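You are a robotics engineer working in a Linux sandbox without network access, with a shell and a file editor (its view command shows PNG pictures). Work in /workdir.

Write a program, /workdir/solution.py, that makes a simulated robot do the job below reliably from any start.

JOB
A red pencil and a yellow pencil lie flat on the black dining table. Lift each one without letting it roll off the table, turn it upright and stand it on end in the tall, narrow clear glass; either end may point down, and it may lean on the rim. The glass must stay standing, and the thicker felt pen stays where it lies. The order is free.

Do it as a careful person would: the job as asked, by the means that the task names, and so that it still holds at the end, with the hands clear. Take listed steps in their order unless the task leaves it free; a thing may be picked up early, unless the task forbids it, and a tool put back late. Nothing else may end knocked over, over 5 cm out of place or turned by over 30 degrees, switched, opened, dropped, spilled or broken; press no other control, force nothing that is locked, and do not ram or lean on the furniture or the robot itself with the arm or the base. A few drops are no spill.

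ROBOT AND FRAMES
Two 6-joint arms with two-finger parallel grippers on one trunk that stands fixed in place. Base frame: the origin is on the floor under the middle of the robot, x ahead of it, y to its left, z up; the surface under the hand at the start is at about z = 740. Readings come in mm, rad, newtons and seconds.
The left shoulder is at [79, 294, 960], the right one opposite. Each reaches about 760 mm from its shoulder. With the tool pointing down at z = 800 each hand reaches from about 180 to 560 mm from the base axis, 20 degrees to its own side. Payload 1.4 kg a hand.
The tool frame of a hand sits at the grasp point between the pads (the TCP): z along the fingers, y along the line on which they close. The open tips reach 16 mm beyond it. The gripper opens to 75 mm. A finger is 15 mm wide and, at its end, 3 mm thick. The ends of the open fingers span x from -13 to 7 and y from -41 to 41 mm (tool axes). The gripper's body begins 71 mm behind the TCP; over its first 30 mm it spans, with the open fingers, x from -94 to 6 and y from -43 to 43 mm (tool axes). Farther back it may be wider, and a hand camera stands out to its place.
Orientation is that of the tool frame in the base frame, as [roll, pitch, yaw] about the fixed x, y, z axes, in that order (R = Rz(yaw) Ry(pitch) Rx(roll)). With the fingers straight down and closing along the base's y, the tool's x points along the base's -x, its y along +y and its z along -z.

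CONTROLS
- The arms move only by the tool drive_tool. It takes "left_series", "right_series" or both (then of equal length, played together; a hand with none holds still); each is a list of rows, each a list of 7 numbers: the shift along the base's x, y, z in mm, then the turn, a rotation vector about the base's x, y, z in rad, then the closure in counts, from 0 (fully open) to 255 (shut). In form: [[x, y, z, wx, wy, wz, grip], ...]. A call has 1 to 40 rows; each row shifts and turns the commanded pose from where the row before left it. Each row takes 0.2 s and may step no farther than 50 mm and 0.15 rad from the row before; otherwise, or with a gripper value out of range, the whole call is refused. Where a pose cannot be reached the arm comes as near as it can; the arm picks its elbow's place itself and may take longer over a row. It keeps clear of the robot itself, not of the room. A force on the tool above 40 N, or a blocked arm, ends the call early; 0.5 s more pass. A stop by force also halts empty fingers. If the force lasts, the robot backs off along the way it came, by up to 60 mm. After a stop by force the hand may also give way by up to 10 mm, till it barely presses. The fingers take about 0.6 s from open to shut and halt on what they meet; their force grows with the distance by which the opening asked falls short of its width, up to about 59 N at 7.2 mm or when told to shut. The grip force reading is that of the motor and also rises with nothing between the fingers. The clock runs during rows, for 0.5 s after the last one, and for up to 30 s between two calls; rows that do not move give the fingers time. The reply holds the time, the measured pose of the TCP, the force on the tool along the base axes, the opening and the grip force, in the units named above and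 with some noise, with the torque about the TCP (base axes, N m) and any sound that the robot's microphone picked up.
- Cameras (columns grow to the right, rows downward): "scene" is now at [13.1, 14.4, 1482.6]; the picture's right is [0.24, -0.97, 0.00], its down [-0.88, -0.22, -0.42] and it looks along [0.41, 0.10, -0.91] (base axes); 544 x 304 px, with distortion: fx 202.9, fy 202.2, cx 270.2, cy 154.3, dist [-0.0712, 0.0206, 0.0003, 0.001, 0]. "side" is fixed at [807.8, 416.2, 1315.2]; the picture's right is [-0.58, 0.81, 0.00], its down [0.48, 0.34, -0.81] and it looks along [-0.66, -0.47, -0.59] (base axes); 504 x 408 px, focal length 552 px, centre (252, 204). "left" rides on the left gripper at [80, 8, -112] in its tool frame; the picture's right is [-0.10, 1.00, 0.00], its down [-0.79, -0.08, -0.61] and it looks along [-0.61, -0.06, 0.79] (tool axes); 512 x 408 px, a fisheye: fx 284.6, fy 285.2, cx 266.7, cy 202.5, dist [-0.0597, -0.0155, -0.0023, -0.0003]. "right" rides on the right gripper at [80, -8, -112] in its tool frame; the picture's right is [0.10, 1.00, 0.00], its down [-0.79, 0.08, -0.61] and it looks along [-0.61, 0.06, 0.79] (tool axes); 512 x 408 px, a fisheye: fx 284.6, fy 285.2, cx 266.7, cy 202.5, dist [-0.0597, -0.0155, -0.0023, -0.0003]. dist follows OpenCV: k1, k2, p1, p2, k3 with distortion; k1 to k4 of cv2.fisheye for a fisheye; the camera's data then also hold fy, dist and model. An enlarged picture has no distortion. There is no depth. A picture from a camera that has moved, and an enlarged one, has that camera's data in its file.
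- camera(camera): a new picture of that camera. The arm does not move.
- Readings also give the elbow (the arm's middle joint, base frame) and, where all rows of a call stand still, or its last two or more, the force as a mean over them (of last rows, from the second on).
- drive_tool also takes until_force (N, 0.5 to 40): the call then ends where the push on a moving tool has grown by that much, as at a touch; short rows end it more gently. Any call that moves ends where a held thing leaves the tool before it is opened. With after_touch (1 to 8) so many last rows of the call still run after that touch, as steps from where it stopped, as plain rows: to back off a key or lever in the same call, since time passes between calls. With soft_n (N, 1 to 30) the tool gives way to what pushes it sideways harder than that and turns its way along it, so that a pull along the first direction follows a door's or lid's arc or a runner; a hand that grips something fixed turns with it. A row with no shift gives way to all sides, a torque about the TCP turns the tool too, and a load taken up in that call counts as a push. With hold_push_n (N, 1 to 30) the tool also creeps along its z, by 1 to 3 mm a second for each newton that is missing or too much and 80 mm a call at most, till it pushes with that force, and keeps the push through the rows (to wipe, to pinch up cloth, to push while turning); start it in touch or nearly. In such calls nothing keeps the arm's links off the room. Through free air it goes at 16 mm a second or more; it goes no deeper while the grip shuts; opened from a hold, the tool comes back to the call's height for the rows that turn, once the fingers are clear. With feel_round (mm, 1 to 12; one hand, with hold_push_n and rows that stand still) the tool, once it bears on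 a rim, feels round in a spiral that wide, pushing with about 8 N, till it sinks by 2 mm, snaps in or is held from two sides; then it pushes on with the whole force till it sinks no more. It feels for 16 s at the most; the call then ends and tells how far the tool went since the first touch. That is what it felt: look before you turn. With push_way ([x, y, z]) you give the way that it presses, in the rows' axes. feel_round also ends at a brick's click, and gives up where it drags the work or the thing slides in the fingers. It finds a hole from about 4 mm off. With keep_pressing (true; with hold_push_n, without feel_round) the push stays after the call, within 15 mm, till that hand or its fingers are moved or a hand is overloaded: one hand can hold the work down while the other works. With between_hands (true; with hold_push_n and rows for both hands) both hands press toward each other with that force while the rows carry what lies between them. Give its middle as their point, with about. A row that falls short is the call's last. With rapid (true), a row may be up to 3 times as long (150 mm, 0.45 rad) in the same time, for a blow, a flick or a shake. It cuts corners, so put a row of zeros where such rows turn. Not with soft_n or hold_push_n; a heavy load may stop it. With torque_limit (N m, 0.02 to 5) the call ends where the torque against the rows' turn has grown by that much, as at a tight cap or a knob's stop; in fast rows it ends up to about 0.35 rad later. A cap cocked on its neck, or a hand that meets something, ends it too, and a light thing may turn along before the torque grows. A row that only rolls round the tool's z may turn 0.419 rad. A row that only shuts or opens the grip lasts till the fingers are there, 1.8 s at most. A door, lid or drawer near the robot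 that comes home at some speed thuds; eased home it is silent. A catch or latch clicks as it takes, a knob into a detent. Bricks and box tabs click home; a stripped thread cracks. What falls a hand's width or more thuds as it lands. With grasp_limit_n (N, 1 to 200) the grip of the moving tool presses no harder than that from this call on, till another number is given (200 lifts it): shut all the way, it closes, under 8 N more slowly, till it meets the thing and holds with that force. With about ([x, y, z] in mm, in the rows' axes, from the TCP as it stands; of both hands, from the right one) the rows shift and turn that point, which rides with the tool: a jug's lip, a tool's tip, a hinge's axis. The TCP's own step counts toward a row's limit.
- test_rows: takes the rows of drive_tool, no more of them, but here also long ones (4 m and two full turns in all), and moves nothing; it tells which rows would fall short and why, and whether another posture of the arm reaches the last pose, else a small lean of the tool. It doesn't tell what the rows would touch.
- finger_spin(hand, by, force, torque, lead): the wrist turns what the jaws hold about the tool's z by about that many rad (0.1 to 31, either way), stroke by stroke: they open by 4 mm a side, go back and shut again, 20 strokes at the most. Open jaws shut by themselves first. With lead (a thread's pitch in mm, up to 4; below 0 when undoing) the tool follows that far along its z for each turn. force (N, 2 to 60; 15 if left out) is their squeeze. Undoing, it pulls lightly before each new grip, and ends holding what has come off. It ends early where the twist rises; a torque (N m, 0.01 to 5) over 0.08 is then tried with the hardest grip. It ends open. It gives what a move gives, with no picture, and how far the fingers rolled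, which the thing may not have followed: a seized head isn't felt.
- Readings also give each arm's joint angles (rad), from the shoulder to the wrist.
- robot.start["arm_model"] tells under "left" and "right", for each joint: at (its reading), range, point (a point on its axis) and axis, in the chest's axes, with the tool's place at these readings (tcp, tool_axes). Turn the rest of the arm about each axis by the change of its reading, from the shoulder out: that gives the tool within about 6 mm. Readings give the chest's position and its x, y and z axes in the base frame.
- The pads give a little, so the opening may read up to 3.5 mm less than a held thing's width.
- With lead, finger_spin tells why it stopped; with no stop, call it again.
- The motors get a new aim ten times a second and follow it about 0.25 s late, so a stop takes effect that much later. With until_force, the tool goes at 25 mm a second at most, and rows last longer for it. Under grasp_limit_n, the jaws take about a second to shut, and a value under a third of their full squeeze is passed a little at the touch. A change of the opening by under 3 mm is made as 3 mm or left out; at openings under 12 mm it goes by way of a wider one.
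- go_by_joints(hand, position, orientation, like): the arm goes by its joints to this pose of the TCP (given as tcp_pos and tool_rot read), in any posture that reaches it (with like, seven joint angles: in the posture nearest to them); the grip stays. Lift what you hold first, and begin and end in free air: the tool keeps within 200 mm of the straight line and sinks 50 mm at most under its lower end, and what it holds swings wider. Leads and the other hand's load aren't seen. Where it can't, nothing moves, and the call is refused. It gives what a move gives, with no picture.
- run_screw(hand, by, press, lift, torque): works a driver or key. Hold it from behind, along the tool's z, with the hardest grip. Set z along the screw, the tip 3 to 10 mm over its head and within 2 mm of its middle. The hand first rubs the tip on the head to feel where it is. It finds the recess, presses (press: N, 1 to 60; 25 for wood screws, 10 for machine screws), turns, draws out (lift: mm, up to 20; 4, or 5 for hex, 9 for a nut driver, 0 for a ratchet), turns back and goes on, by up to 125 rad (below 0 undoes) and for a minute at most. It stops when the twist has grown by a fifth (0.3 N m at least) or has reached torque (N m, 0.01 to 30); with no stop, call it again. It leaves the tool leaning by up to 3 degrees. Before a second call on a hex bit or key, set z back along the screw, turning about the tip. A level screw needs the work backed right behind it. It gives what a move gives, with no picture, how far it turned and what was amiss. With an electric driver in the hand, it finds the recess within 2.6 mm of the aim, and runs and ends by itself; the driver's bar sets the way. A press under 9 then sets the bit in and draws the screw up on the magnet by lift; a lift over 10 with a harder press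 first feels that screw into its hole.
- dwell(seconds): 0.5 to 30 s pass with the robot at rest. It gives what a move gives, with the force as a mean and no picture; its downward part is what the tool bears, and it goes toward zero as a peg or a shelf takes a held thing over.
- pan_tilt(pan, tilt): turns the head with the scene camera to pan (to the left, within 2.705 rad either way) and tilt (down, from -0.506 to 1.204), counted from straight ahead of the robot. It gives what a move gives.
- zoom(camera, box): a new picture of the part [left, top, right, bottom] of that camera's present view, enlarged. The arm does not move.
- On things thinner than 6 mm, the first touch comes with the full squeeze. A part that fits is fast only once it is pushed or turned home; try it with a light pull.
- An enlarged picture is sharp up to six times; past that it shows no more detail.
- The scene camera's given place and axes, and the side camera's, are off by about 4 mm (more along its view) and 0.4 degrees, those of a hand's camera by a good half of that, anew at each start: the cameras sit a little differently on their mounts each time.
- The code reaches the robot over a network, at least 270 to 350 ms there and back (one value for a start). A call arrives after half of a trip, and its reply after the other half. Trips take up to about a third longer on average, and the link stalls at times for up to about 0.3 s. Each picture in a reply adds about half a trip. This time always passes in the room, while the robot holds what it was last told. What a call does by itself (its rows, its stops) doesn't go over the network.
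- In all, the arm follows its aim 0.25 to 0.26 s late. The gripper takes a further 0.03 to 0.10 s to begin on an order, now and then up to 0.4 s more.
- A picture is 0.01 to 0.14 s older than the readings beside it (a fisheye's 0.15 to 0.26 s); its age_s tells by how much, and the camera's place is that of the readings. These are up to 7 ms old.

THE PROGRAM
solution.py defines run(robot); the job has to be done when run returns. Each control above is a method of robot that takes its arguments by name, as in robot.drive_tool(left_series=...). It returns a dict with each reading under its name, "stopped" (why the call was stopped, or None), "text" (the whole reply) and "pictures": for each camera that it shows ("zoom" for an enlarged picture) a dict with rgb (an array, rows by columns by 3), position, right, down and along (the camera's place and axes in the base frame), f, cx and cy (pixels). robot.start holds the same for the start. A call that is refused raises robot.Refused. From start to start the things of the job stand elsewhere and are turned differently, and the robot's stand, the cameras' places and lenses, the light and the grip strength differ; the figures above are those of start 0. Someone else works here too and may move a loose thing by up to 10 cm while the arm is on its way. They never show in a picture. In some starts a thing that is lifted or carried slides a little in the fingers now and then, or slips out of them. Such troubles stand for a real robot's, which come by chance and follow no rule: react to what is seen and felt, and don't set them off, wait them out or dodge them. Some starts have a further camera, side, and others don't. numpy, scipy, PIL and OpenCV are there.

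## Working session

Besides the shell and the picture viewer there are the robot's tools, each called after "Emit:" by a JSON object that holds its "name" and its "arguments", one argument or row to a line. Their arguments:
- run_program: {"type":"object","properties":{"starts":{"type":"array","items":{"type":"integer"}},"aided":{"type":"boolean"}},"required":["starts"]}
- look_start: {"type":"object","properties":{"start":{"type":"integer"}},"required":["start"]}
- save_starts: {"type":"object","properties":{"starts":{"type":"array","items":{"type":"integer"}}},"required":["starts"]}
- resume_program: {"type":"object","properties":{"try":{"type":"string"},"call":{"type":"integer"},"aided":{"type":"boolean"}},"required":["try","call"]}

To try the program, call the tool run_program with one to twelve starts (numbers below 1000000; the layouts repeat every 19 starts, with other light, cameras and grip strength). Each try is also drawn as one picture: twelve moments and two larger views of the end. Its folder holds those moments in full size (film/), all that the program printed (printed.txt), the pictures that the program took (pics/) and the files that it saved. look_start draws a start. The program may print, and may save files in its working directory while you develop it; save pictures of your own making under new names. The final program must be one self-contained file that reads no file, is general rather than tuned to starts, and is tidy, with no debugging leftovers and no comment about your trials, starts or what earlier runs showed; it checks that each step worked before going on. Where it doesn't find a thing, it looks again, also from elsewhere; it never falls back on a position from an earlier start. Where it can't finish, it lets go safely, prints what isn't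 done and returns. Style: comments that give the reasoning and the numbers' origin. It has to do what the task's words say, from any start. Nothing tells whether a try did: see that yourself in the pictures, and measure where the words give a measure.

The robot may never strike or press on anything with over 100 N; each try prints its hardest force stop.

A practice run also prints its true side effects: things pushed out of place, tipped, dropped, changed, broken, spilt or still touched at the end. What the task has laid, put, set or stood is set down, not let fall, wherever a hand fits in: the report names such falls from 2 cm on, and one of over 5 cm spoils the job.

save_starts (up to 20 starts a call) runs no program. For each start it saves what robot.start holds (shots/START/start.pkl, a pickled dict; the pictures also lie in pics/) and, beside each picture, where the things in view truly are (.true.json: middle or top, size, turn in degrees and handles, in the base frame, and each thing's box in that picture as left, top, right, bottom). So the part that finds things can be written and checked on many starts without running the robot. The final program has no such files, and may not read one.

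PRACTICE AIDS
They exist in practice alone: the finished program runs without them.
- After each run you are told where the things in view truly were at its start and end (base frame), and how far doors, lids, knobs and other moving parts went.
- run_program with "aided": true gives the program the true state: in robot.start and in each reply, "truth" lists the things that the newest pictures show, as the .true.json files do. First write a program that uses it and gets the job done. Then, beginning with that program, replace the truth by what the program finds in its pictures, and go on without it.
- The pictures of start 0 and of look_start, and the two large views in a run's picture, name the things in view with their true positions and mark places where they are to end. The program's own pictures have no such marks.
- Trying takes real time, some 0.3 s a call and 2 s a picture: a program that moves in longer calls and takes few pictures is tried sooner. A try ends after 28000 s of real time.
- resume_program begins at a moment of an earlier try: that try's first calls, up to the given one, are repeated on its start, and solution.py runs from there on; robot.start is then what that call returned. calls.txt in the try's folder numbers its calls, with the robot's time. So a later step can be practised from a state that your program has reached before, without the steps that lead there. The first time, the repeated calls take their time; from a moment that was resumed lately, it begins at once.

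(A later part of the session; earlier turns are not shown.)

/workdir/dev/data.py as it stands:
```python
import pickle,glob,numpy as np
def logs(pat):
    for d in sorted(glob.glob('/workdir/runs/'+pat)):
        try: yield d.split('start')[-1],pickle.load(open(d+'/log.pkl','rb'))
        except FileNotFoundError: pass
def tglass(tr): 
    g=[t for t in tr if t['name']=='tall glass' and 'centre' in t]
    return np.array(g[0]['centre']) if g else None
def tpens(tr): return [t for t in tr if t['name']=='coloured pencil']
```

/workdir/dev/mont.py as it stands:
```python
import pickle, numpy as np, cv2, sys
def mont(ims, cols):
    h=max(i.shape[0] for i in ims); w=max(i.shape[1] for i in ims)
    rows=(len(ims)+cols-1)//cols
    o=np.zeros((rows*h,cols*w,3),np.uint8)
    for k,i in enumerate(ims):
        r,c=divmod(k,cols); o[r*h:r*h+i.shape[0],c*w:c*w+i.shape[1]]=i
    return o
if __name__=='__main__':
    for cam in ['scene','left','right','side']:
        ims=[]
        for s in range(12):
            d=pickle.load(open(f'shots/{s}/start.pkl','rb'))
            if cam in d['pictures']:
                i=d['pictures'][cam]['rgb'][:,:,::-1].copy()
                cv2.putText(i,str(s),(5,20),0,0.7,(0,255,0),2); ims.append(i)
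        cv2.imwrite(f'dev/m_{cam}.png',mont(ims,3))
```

View /workdir/dev/t.png

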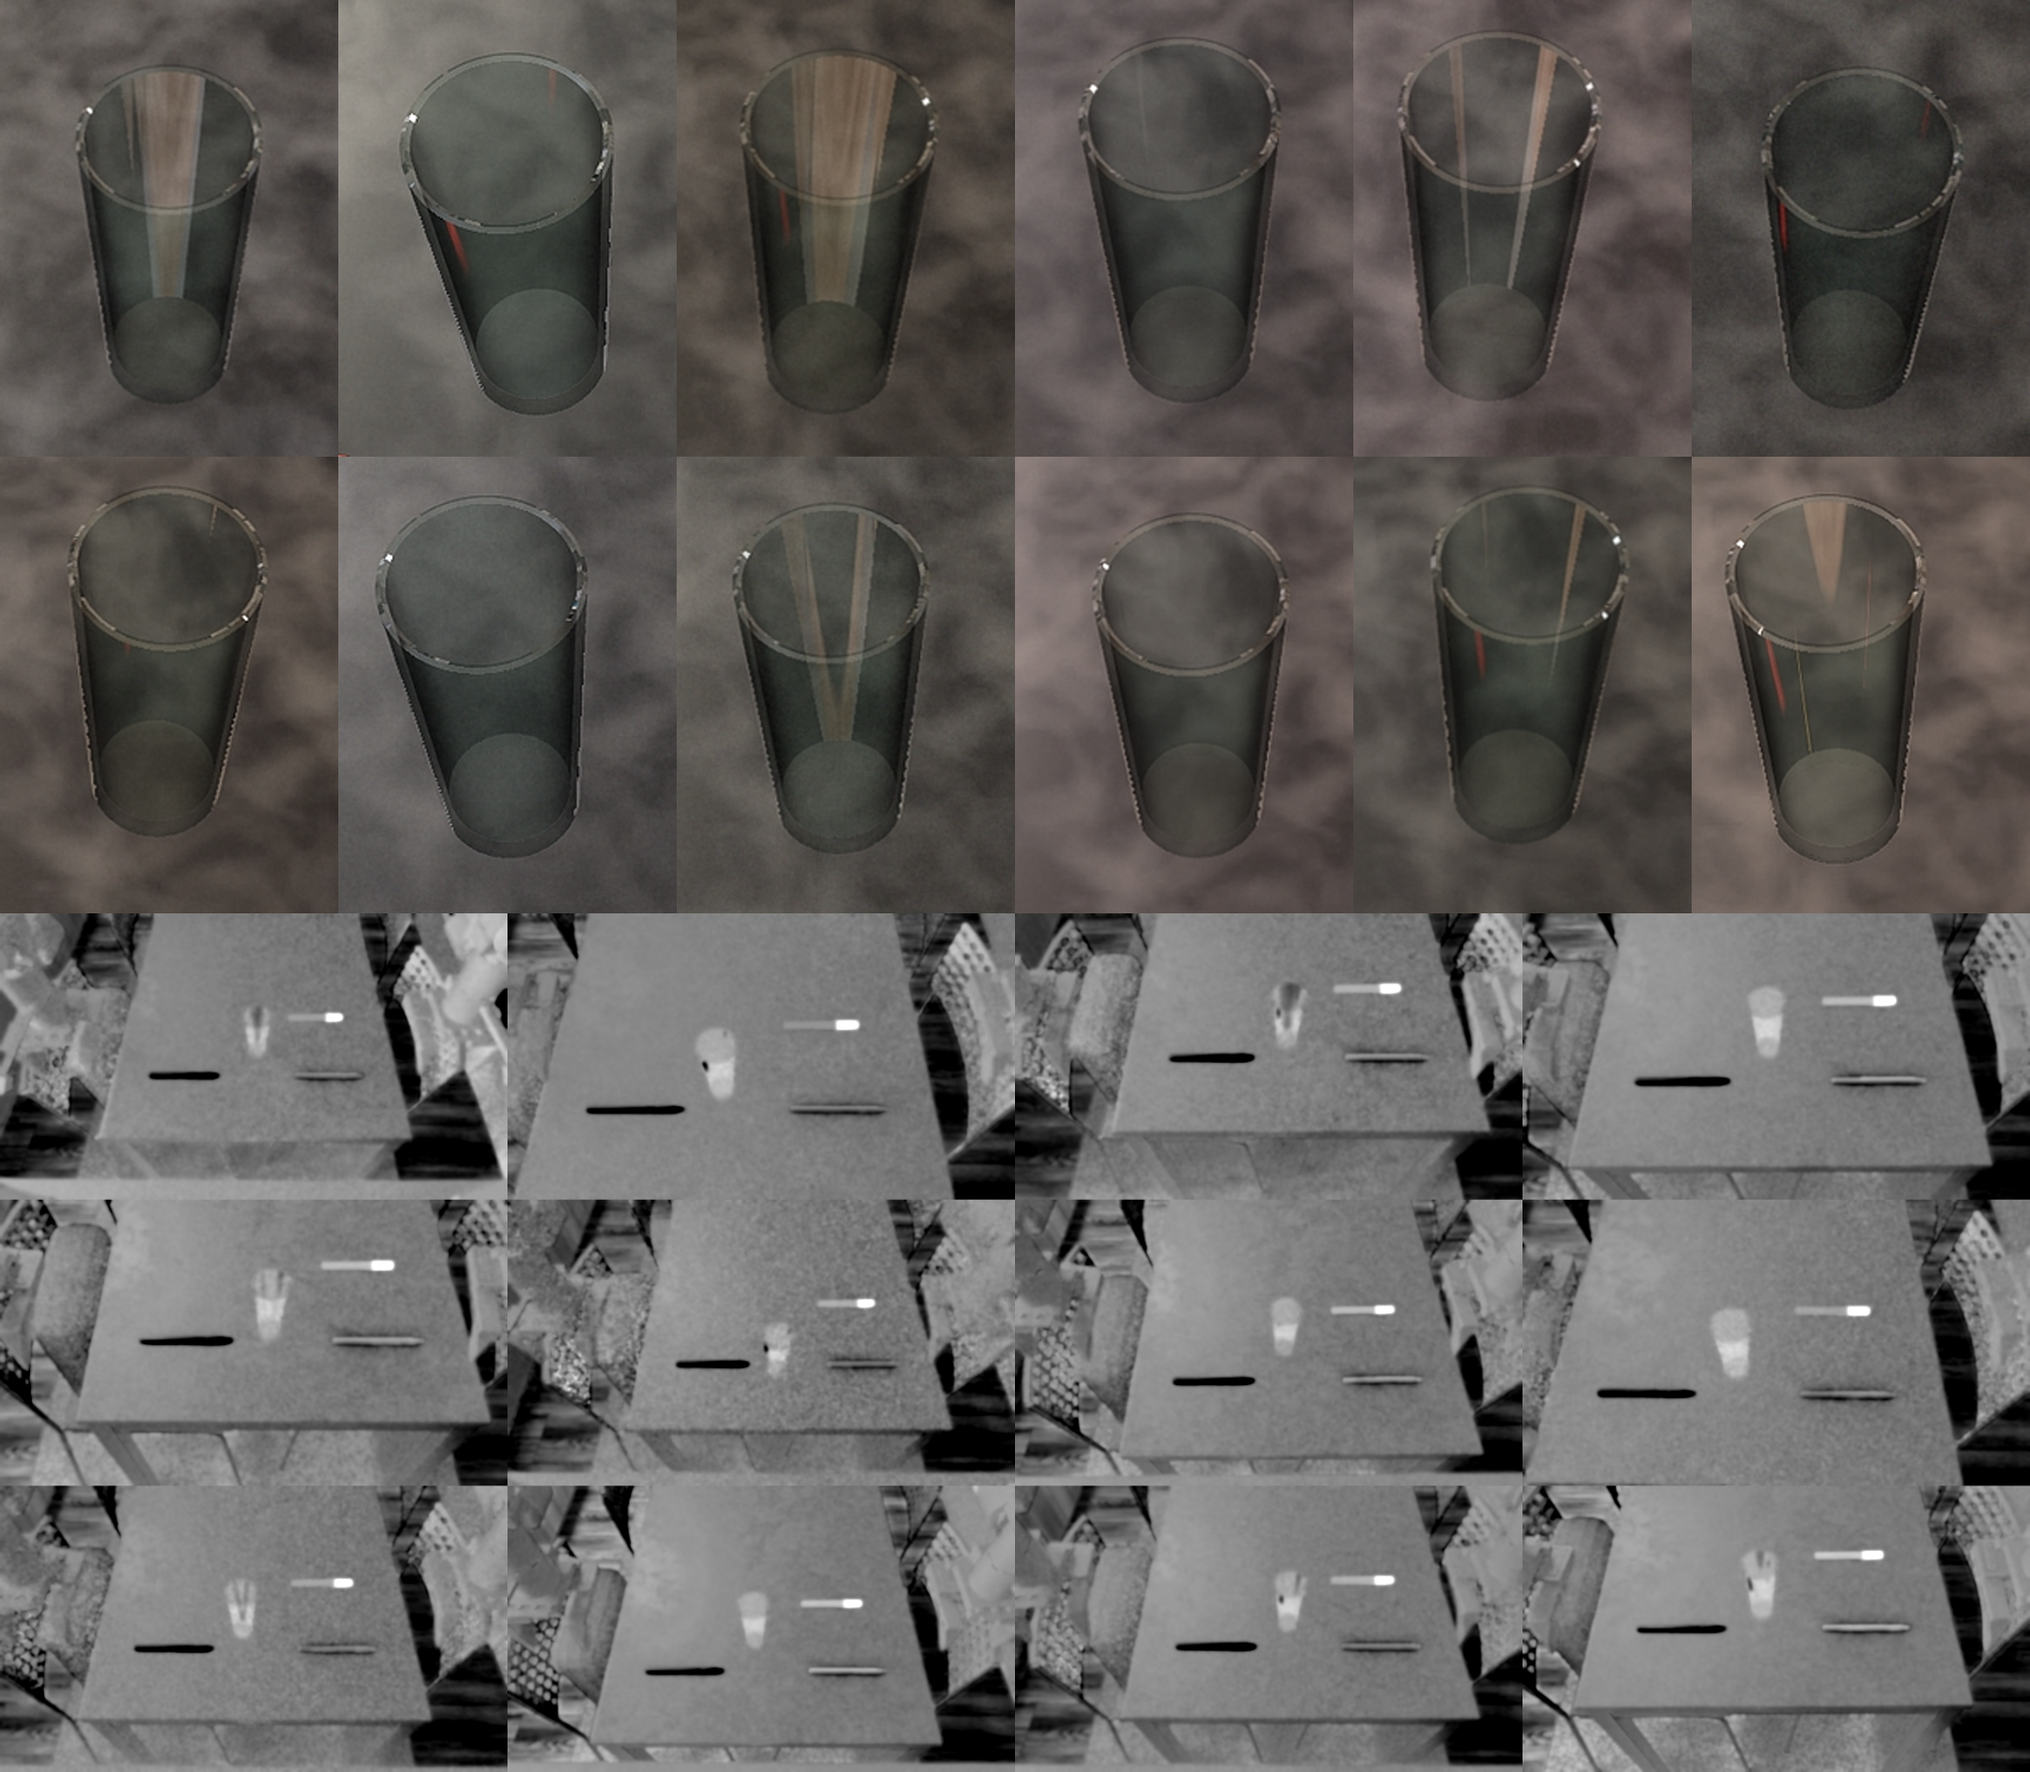

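```bash
cd /workdir; cat > dev/vis.py <<'EOF'
import cv2, numpy as np
from scipy.ndimage import map_coordinates
from scipy.optimize import least_squares, minimize
from scipy.spatial.transform import Rotation
TABLE=740.0
UP=np.array([0,0,1.0])
def unit(v):
    v=np.asarray(v,float); return v/np.maximum(np.linalg.norm(v,axis=-1,keepdims=True),1e-9)
class View:
    def __init__(self,picture,mount=np.zeros(6)):
        self.picture=picture
        self.rgb=np.asarray(picture['rgb'],np.float32)
        axes=np.column_stack([unit(picture[k]) for k in('right','down','along')])
        self.place=np.asarray(picture['position'],float)+axes@mount[:3]
        self.axes=axes@Rotation.from_rotvec(mount[3:]).as_matrix()
        self.focal=np.array([picture['f'],picture.get('fy',picture['f'])])
        self.centre=np.array([picture['cx'],picture['cy']])
        self.model=picture.get('model'); self.dist=picture.get('dist')
        self.size=np.array(self.rgb.shape[1::-1])
    def pixel(self,points):
        c=(np.asarray(points,float)-self.place)@self.axes
        r=np.maximum(np.hypot(c[...,0],c[...,1]),1e-9)
        if self.model=='fisheye':
            t=np.arctan2(r,c[...,2]); k=self.dist
            s=t*(1+k[0]*t**2+k[1]*t**4+k[2]*t**6+k[3]*t**8)
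        else:
            s=r/np.maximum(c[...,2],1e-3)
            if self.dist is not None: s=s*(1+self.dist[0]*s**2+self.dist[1]*s**4)
        return self.centre+self.focal*c[...,:2]*(s/r)[...,None]
    def ray(self,pixels):
        n=(np.asarray(pixels,float)-self.centre)/self.focal
        return unit(np.concatenate([n,np.ones_like(n[...,:1])],-1)@self.axes.T)
    def on_plane(self,pixels,z):
        r=self.ray(pixels); return self.place+r*((z-self.place[2])/r[...,2:])
    def sample(self,image,points):
        uv=self.pixel(points).astype(np.float32); shape=uv.shape[:-1]
        uv=uv.reshape(-1,shape[-1],2)
        out=cv2.remap(image,uv[...,0],uv[...,1],cv2.INTER_LINEAR,borderMode=cv2.BORDER_CONSTANT,borderValue=(np.nan,)*4)
        return out.reshape(shape+image.shape[2:])
def grid(x0,x1,y0,y1,step,z):
    x,y=np.meshgrid(np.arange(x0,x1,step),np.arange(y0,y1,step),indexing='ij')
    return np.stack([x,y,np.full_like(x,z,dtype=float)],-1)
def texture(view,pts):
    g=np.log(view.rgb.mean(2)+8)
    m=view.sample(g,pts)
    ok=np.isfinite(m); m=np.where(ok,m,np.nanmedian(m)).astype(np.float32)
    m=cv2.GaussianBlur(m,(0,0),1.2)-cv2.GaussianBlur(m,(0,0),6)
    return np.tanh(m/0.15),cv2.erode(ok.astype(np.uint8),np.ones((9,9)))
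def matches(a,b,G,half=24,reach=26):
    pts=grid(G[0]-230,G[0]+230,G[1]-230,G[1]+230,1.0,TABLE)
    (ma,oa),(mb,ob)=texture(a,pts),texture(b,pts)
    out=[]
    for i in range(half+reach,len(pts)-half-reach,24):
        for j in range(half+reach,len(pts)-half-reach,24):
            if not oa[i-half:i+half+1,j-half:j+half+1].all(): continue
            w=half+reach
            s=cv2.matchTemplate(mb[i-w:i+w+1,j-w:j+w+1],ma[i-half:i+half+1,j-half:j+half+1],cv2.TM_CCOEFF_NORMED)
            u,v=np.unravel_index(s.argmax(),s.shape)
            if s[u,v]<0.7 or min(u,v)==0 or max(u,v)==2*reach: continue
            I,J=i+u-reach,j+v-reach
            if not ob[I-half:I+half+1,J-half:J+half+1].all(): continue
            du=0.5*(s[u-1,v]-s[u+1,v])/(s[u-1,v]-2*s[u,v]+s[u+1,v]); dv=0.5*(s[u,v-1]-s[u,v+1])/(s[u,v-1]-2*s[u,v]+s[u,v+1])
            out.append([a.pixel(pts[i,j]),b.pixel(pts[I,J]+[du,dv,0])])
    return np.array(out).reshape(-1,2,2)
PRIOR=np.array([3,3,5,.007,.007,.007])
def calibrate(pics,G):
    V=[View(p) for p in pics]
    pairs=[(i,j,matches(V[i],V[j],G)) for i in range(len(V)) for j in range(i)]
    def gaps(m):
        W=[View(dict(p,rgb=p['rgb'][:1,:1]),m*PRIOR) for p in pics]
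        return np.concatenate([(W[i].on_plane(M[:,0],TABLE)-W[j].on_plane(M[:,1],TABLE))[:,:2] for i,j,M in pairs])
    m=np.zeros(6)
    for scale in (3,1,0.3):
        m=least_squares(lambda m:np.r_[gaps(m).ravel()/scale,0.3*m],m,loss='cauchy').x
    g=np.linalg.norm(gaps(m),axis=1)
    return m*PRIOR,[len(p[2]) for p in pairs],np.median(np.linalg.norm(gaps(m*0),axis=1)),np.percentile(g,[50,80,95])
EOF
cat > dev/t8.py <<'EOF'
import sys,time; sys.path.insert(0,'dev')
from data import *; from vis import *
np.set_printoptions(precision=2,suppress=True,linewidth=200)
M={}
for s,log in logs('006*'):
    G=tglass(log[1][4]); t=time.time()
    m,n,g0,g=calibrate([log[i][2] for i in (1,7,10)],G); t=time.time()-t
    m2,n2,_,g2=calibrate([log[i][2] for i in (7,10)],G)
    print(s,m[:3],np.degrees(m[3:]),n,round(g0,1),g,round(t,1),'|',m2[:3],np.degrees(m2[3:]),g2); M[s]=m,m2
pickle.dump(M,open('dev/mounts.pkl','wb'))
print({k:v for k,v in log[7][2].items() if k!='rgb'})
EOF
python3 dev/t8.py
```

```text
113 [ 3.31  1.69 -4.88] [ 0.15 -0.09 -0.  ] [113, 96, 39] 3.8 [0.26 0.79 2.93] 0.2 | [ 2.84  4.76 -2.81] [ 0.18 -0.23 -0.17] [0.15 0.45 1.32]
114 [-4.03  2.01  1.93] [0.01 0.08 0.2 ] [63, 67, 11] 5.4 [0.27 0.57 3.65] 0.2 | [-4.87  1.63 -0.13] [0.11 0.01 0.04] [0.72 1.2  1.76]
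115 [ 2.94 -0.05 12.25] [-0.04 -0.17  0.27] [71, 61, 12] 8.6 [0.28 0.79 4.78] 0.2 | [ 2.15 -0.87 10.41] [ 0.02 -0.33  0.08] [0.4  0.83 1.89]
116 [ 2.1  -0.54  5.08] [-0.31  0.02  0.48] [69, 63, 12] 3.9 [0.31 0.73 4.45] 0.2 | [ 2.29 -1.    7.63] [-0.47 -0.28  0.17] [0.33 0.87 1.22]
117 [3.67 2.11 9.3 ] [-0.08  0.25 -0.09] [52, 58, 6] 8.6 [0.31 0.72 3.2 ] 0.2 | [ 3.55 -1.07  4.73] [ 0.02  0.14 -0.2 ] [0.15 0.35 0.63]
118 [-3.05  2.12  4.14] [0.33 0.27 0.31] [75, 83, 24] 7.0 [0.35 0.78 1.79] 0.2 | [-3.07  2.11  2.36] [ 0.42 -0.03  0.01] [0.3  0.56 1.14]
119 [-2.78  3.59 -5.39] [-0.47  0.16  0.46] [71, 83, 25] 15.1 [0.24 0.61 1.91] 0.2 | [-3.23  5.63 -5.06] [-0.39 -0.14  0.13] [0.23 0.85 1.67]
120 [0.24 5.34 9.85] [-0.03  0.18 -0.43] [61, 77, 9] 8.3 [0.3  0.87 7.  ] 0.2 | [ 1.27 -0.03  4.06] [-0.03  0.21 -0.33] [0.63 0.8  1.87]
121 [ 0.58  3.12 -0.84] [-0.    0.24 -0.13] [56, 81, 8] 5.5 [0.38 0.9  2.98] 0.2 | [ 3.69 -0.76  6.68] [-0.63  0.03 -0.08] [0.2  0.97 2.06]
122 [-1.35  1.25 -0.43] [ 0.07 -0.15  0.01] [65, 74, 13] 3.3 [0.26 0.73 5.88] 0.2 | [-1.19  1.72 -1.08] [0.13 0.01 0.17] [0.29 0.38 0.88]
123 [-0.33 10.57 11.55] [ 0.21 -0.11  0.05] [86, 71, 20] 5.5 [0.28 0.93 2.63] 0.2 | [-0.6   1.73  3.05] [ 0.26 -0.18 -0.02] [0.33 0.92 1.1 ]
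124 [6.88 0.97 6.29] [-0.08  0.31  0.38] [64, 60, 11] 8.1 [0.33 1.1  9.69] 0.2 | [ 5.57 -0.25  4.8 ] [-0.05 -0.04 -0.06] [0.27 0.98 1.19]
{'position': array([  -6.8,   68.6, 1502.9]), 'right': array([ 0.87, -0.5 ,  0.  ]), 'down': array([-0.37, -0.65, -0.66]), 'along': array([ 0.33,  0.57, -0.75]), 'f': 869.3, 'cx': -326.3, 'cy': -224.7, 'age_s': 0.017}
```

```bash
cd /workdir; cat >> dev/vis.py <<'EOF'
RIM_Z,FLOOR_Z=880.5,749.0
def ring(r,z,angles):
    return np.column_stack([r*np.cos(angles),r*np.sin(angles),np.broadcast_to(z,np.shape(angles))])
def probes(view,G,D):
    rim,floor,foot,rz,fz,wall=D
    to=view.place[:2]-G[:2]; near=np.arctan2(to[1],to[0])
    a=np.linspace(0,2*np.pi,48,endpoint=False)
    light=[ring(rim,rz,a),ring(rim,rz,a)]; dark=[ring(rim-2.2,rz,a),ring(rim+2.2,rz,a)]
    z=np.linspace(TABLE+15,rz-20,20); slope=(rim+1-foot)/(rz-TABLE); r=foot+slope*(z-TABLE)
    t=np.arccos((foot+slope*(view.place[2]-TABLE))/np.linalg.norm(to))
    for side in(-1,1):
        an=np.full(len(z),near+side*t)
        light.append(ring(r+0.3,z,an)); dark.append(ring(r-1.7,z,an))
    a=near+np.pi+np.linspace(-1.3,1.3,16)
    light.append(ring(floor-1,fz,a)); dark.append(ring(floor+1,fz,a))
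    a=near+np.linspace(-1.3,1.3,16)
    light.append(ring(foot+1,TABLE,a)); dark.append(ring(foot-1,TABLE,a))
    return np.vstack(light),np.vstack(dark)
D0=np.array([30.3,22,24,880.5,749,2])
def gscore(view,L,pr,shifts):
    S=np.asarray(shifts,float).reshape(-1,1,3)
    d=view.sample(L,pr[0]+S)-view.sample(L,pr[1]+S)
    return np.nan_to_num(np.tanh(d/0.12)).mean(1)
def fit_glass(view,G,reach=14,D=D0):
    L=cv2.GaussianBlur(np.log(view.rgb.mean(2)+8),(0,0),0.6)
    g=np.array([G[0],G[1],0.]); pr=probes(view,g,D)
    for r,step in((reach,1.0),(1.5,0.25),(0.3,0.05)):
        c=grid(g[0]-r,g[0]+r+1e-6,g[1]-r,g[1]+r+1e-6,step,0).reshape(-1,3)
        s=gscore(view,L,pr,c); g=c[s.argmax()]
    return g[:2],s.max()
EOF
cat > dev/t9.py <<'EOF'
import sys,time; sys.path.insert(0,'dev')
from data import *; from vis import *
from mont import mont
np.set_printoptions(precision=2,suppress=True,linewidth=200)
M=pickle.load(open('dev/mounts.pkl','rb'))
acc={k:[] for k in('rim','side','floor','foot')}
off=np.arange(-8,8.01,0.25)
for s,log in logs('006*'):
    G=tglass(log[1][4]); row=[]
    for i in (2,6,9):
        v=View(log[i][2],M[s][0]); g,sc=fit_glass(v,G); row+=[g-G[:2],round(sc,2)]
        L=np.log(v.rgb.mean(2)+8); g3=np.r_[g,0]; to=v.place[:2]-g; near=np.arctan2(to[1],to[0])
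        a=near+np.linspace(0,2*np.pi,180)
        for k,(r,z) in dict(rim=(30.3,880.5),floor=(22,749),foot=(24,740)).items():
            m=v.sample(L,np.stack([ring(r+o,z,a) for o in off])+g3); acc[k].append(m-np.nanmean(m,0))
        z=np.linspace(745,870,90); sl=(31.3-24)/140.5; r=24+sl*(z-740); t=np.arccos((24+sl*(v.place[2]-740))/np.linalg.norm(to))
        m=np.hstack([v.sample(L,np.stack([ring(r+o,z,np.full(90,near+sd*t)) for o in off])+g3) for sd in(-1,1)]); acc['side'].append(m-np.nanmean(m,0))
    print(s,*row)
ims=[]
for k in acc:
    m=np.nanmedian(acc[k],0); im=cv2.resize(np.clip(128+m*400,0,255).astype(np.uint8),None,fx=5,fy=5,interpolation=0); im=cv2.cvtColor(im,cv2.COLOR_GRAY2BGR)
    for o in range(-8,9): cv2.line(im,(0,int((o+8)*20+2)),(30 if o else 900,int((o+8)*20+2)),(0,255,0),1)
    cv2.putText(im,k,(40,20),0,0.7,(0,0,255),2); ims.append(im)
cv2.imwrite('dev/t.png',mont(ims,2))
EOF
python3 dev/t9.py
```

```text
113 [-4.8  -3.55] 0.63 [-3.8  -2.45] 0.71 [-4.7  -2.75] 0.57
114 [-7.35 -2.7 ] 0.61 [-6.55 -1.85] 0.71 [-7.55 -2.35] 0.59
115 [-5.2  -2.15] 0.58 [-4.8  -0.95] 0.63 [-5.35 -1.7 ] 0.5
116 [-5.65 -4.35] 0.73 [-4.85 -3.25] 0.74 [-5.8  -4.15] 0.65
117 [-3.35 -1.9 ] 0.74 [-3.   -0.95] 0.76 [-3.6  -1.55] 0.65
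118 [-4.05 -2.95] 0.82 [-3.05 -2.25] 0.85 [-3.25 -2.8 ] 0.68
119 [-5.05 -2.6 ] 0.74 [-3.9 -1.7] 0.77 [-5.  -2.5] 0.68
120 [-8.85 -1.5 ] 0.61 [-8.5  -0.55] 0.69 [-9.35 -1.05] 0.55
121 [-5.4  -2.55] 0.73 [-4.05 -1.7 ] 0.77 [-5.15 -2.05] 0.64
122 [-3.35 -1.7 ] 0.73 [-2.15 -1.05] 0.79 [-3.4 -1.5] 0.63
123 [-4.6 -3.4] 0.75 [-3.35 -2.75] 0.79 [-4.4 -2.9] 0.73
124 [-5.  -2.8] 0.72 [-4.25 -2.15] 0.77 [-4.85 -2.55] 0.65
```

View /workdir/dev/t.png

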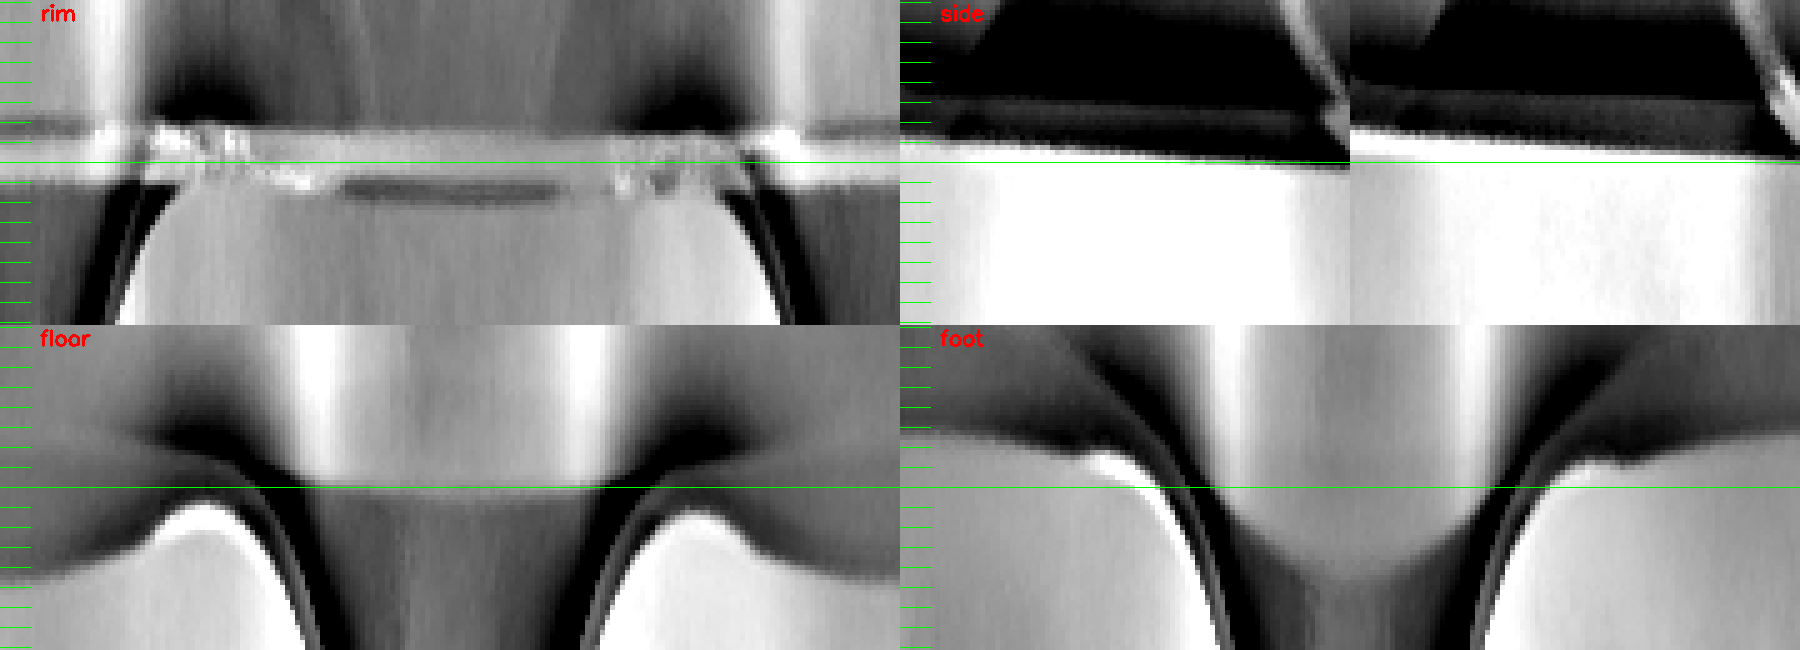

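```bash
cd /workdir; cat > dev/t10.py <<'EOF'
import sys,time; sys.path.insert(0,'dev')
from data import *; from vis import *
np.set_printoptions(precision=2,suppress=True,linewidth=200)
M=pickle.load(open('dev/mounts.pkl','rb'))
E=[];data=[]
for s,log in logs('006*'):
    G=tglass(log[1][4]); row=[]
    for i in (2,6,9):
        v=View(log[i][2]); g,sc=fit_glass(v,G,25); row+=list(g-G[:2]); data.append((v,G))
    E.append(row); print(s,np.array(row))
print(np.mean(E,0),np.std(E,0))
def tot(D):
    return np.mean([fit_glass(v,g,2,D)[1] for v,g in data2])
data2=[(v,fit_glass(v,G,25)[0]) for v,G in data]
D=D0.copy()
for it in range(3):
  for k in range(5):
    c=[]
    for d in (-1.5,-1,-.5,-.25,0,.25,.5,1,1.5):
        X=D.copy(); X[k]+=d; c.append((tot(X),d))
    D[k]+=max(c)[1]
  print(D,max(c))
EOF
python3 dev/t10.py
```

```text
113 [-5.75 -1.15 -6.65  1.15 -3.45 -4.7 ]
114 [-5.5  -5.65  0.1  -1.7  -9.95 -3.2 ]
115 [-3.25 -1.65  1.45 -9.4  -4.25  6.05]
116 [-0.7  -1.4   1.85 -1.6  -5.45 -0.8 ]
117 [ 1.25  5.   -4.85 -0.45  8.85  6.85]
118 [-6.5  -2.75  0.15 -5.8  -6.15  4.1 ]
119 [  7.    -3.15   7.85   8.8   -5.05 -11.35]
120 [-1.6   2.75 -7.7  -1.8   5.05  2.5 ]
121 [-1.5   1.25 -5.7   3.2   1.75 -1.5 ]
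122 [-2.95 -4.8   1.   -2.55 -5.85 -3.9 ]
123 [ 5.75 -5.45  8.8  -7.8   3.65 -0.25]
124 [-1.5   9.5  -5.65  3.1   2.95  8.7 ]
[-1.27 -0.63 -0.78 -1.24 -1.49  0.21] [4.05 4.36 5.24 4.82 5.47 5.49]
[ 30.3   21.5   23.   879.5  748.75   2.  ] (np.float32(0.7526286), -0.25)
[ 30.55  21.25  23.25 879.   748.5    2.  ] (np.float32(0.76022005), -0.25)
[ 30.55  21.25  23.25 879.   748.5    2.  ] (np.float32(0.76022005), 0)
```

```bash
cd /workdir; sed -i "s/self.centre=np.array(\[picture\['cx'\],picture\['cy'\]\])/self.centre=np.array([picture['cx'],picture['cy']])-0.5/; s/^D0=.*/D0=np.array([30.5,21.3,23.2,879.3,748.6,2])/" dev/vis.py; python3 dev/t8.py | head -12; python3 dev/t9.py
```

```text
113 [ 2.44  0.12 -6.92] [ 0.22 -0.24 -0.17] [113, 94, 39] 3.2 [0.25 0.75 2.82] 0.2 | [ 2.83  4.38 -3.16] [ 0.21 -0.14 -0.05] [0.14 0.4  1.47]
114 [-4.56 -2.73 -4.08] [ 0.07 -0.05  0.02] [63, 67, 11] 6.3 [0.25 0.52 3.33] 0.2 | [-5.05  1.58  0.03] [ 0.12 -0.02  0.02] [0.59 1.07 1.72]
115 [ 2.16 -1.65 10.49] [-0.   -0.32  0.1 ] [71, 61, 14] 9.1 [0.31 0.75 4.41] 0.2 | [ 1.82 -0.34 11.1 ] [ 0.03 -0.24  0.16] [0.48 1.24 1.98]
116 [ 1.27 -2.85  2.32] [-0.27 -0.17  0.24] [70, 62, 12] 3.9 [0.3  0.72 4.64] 0.2 | [ 2.39 -1.3  10.45] [-0.63 -0.27  0.22] [0.32 0.98 1.47]
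117 [2.84 0.13 7.15] [-0.04  0.12 -0.24] [49, 58, 6] 8.3 [0.33 0.7  2.92] 0.1 | [ 3.24 -1.14  5.08] [ 0.02  0.14 -0.21] [0.17 0.35 0.45]
118 [-3.93  0.06  1.47] [0.4  0.07 0.09] [75, 83, 23] 7.9 [0.34 0.72 1.67] 0.2 | [-3.19  1.64  2.26] [0.43 0.07 0.13] [0.24 0.35 1.04]
119 [-3.5   1.69 -7.83] [-0.41 -0.01  0.27] [70, 80, 25] 14.4 [0.24 0.55 1.74] 0.2 | [-3.58  5.86 -4.52] [-0.38 -0.16  0.11] [0.28 0.85 1.7 ]
120 [-0.32  0.25  3.68] [ 0.02  0.07 -0.59] [62, 78, 10] 7.7 [ 0.29  0.98 12.06] 0.2 | [ 1.61 -1.12  7.57] [-0.26  0.16 -0.31] [0.37 0.81 1.88]
121 [-0.2   1.62 -3.07] [ 0.07  0.11 -0.28] [55, 80, 9] 4.9 [0.36 0.85 2.88] 0.2 | [1.52 1.1  0.48] [-0.16  0.09 -0.17] [0.25 0.86 2.27]
122 [-2.18 -0.63 -2.78] [ 0.13 -0.28 -0.15] [66, 74, 13] 4.4 [0.24 0.71 6.49] 0.2 | [-1.59  1.55 -1.37] [ 0.16 -0.04  0.12] [0.25 0.54 0.81]
123 [-1.03  8.88  9.66] [ 0.25 -0.28 -0.13] [88, 74, 21] 6.2 [0.28 1.   2.8 ] 0.2 | [-0.85  1.9   3.61] [ 0.25 -0.23 -0.06] [0.46 0.96 1.19]
124 [ 6.07 -0.64  4.26] [-0.03  0.17  0.21] [63, 60, 10] 7.1 [0.35 1.13 9.54] 0.1 | [ 5.37 -0.66  5.92] [-0.12 -0.03 -0.02] [0.27 0.9  1.11]
113 [-0.95 -0.7 ] 0.7 [-0.85 -0.35] 0.79 [-1.45 -0.25] 0.65
114 [-0.9   0.05] 0.78 [-0.8  0.3] 0.84 [-1.1  0.2] 0.75
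115 [-1.65  0.45] 0.67 [-1.8  0.9] 0.69 [-1.9   0.55] 0.59
116 [-1.4  -0.95] 0.82 [-1.5  -0.55] 0.84 [-1.75 -0.8 ] 0.76
117 [0.65 0.35] 0.84 [0.5 0.6] 0.86 [0.1  0.65] 0.74
118 [-0.15 -0.05] 0.92 [ 0.   -0.25] 0.93 [0. 0.] 0.78
119 [-1.15  0.05] 0.83 [-1.1   0.15] 0.87 [-1.6  0.1] 0.77
120 [-2.2   1.25] 0.78 [-2.3  1.3] 0.85 [-2.25  1.15] 0.73
121 [-1.7   0.05] 0.81 [-1.3   0.15] 0.85 [-2.    0.35] 0.73
122 [0.3 0.9] 0.83 [0.55 0.95] 0.88 [-0.2   0.85] 0.72
123 [-1.1  -0.65] 0.83 [-0.5 -0.5] 0.87 [-1.25 -0.5 ] 0.82
124 [-1.2   0.25] 0.81 [-1.25  0.05] 0.86 [-1.75  0.25] 0.74
```

```bash
cd /workdir; cat > dev/t11.py <<'EOF'
import sys,time; sys.path.insert(0,'dev')
from data import *; from vis import *
from mont import mont
ims=[]
for s,log in logs('006*'):
    for i,e in enumerate(log):
        if e[0]=='half' and log[i-1][0]=='half':
            rgb=e[2]['rgb'].astype(np.float32); med=np.median(rgb.reshape(-1,3),0); w=rgb*(med.mean()/med)
            ch=w[...,0]-w[...,2]
            m=ch>60; ys,xs=np.nonzero(m); cx=int(np.clip(np.median(xs),130,544-130)); cy=int(np.clip(np.median(ys),80,307-80))
            a=e[2]['rgb'][cy-80:cy+80,cx-130:cx+130,::-1]; b=cv2.cvtColor(np.clip(ch*1.3,0,255).astype(np.uint8),cv2.COLOR_GRAY2BGR)[cy-80:cy+80,cx-130:cx+130]
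            ims.append(np.hstack([a,b]))
cv2.imwrite('dev/t.png',mont(ims,4))
EOF
python3 dev/t11.py
```

```text
(no output)
```

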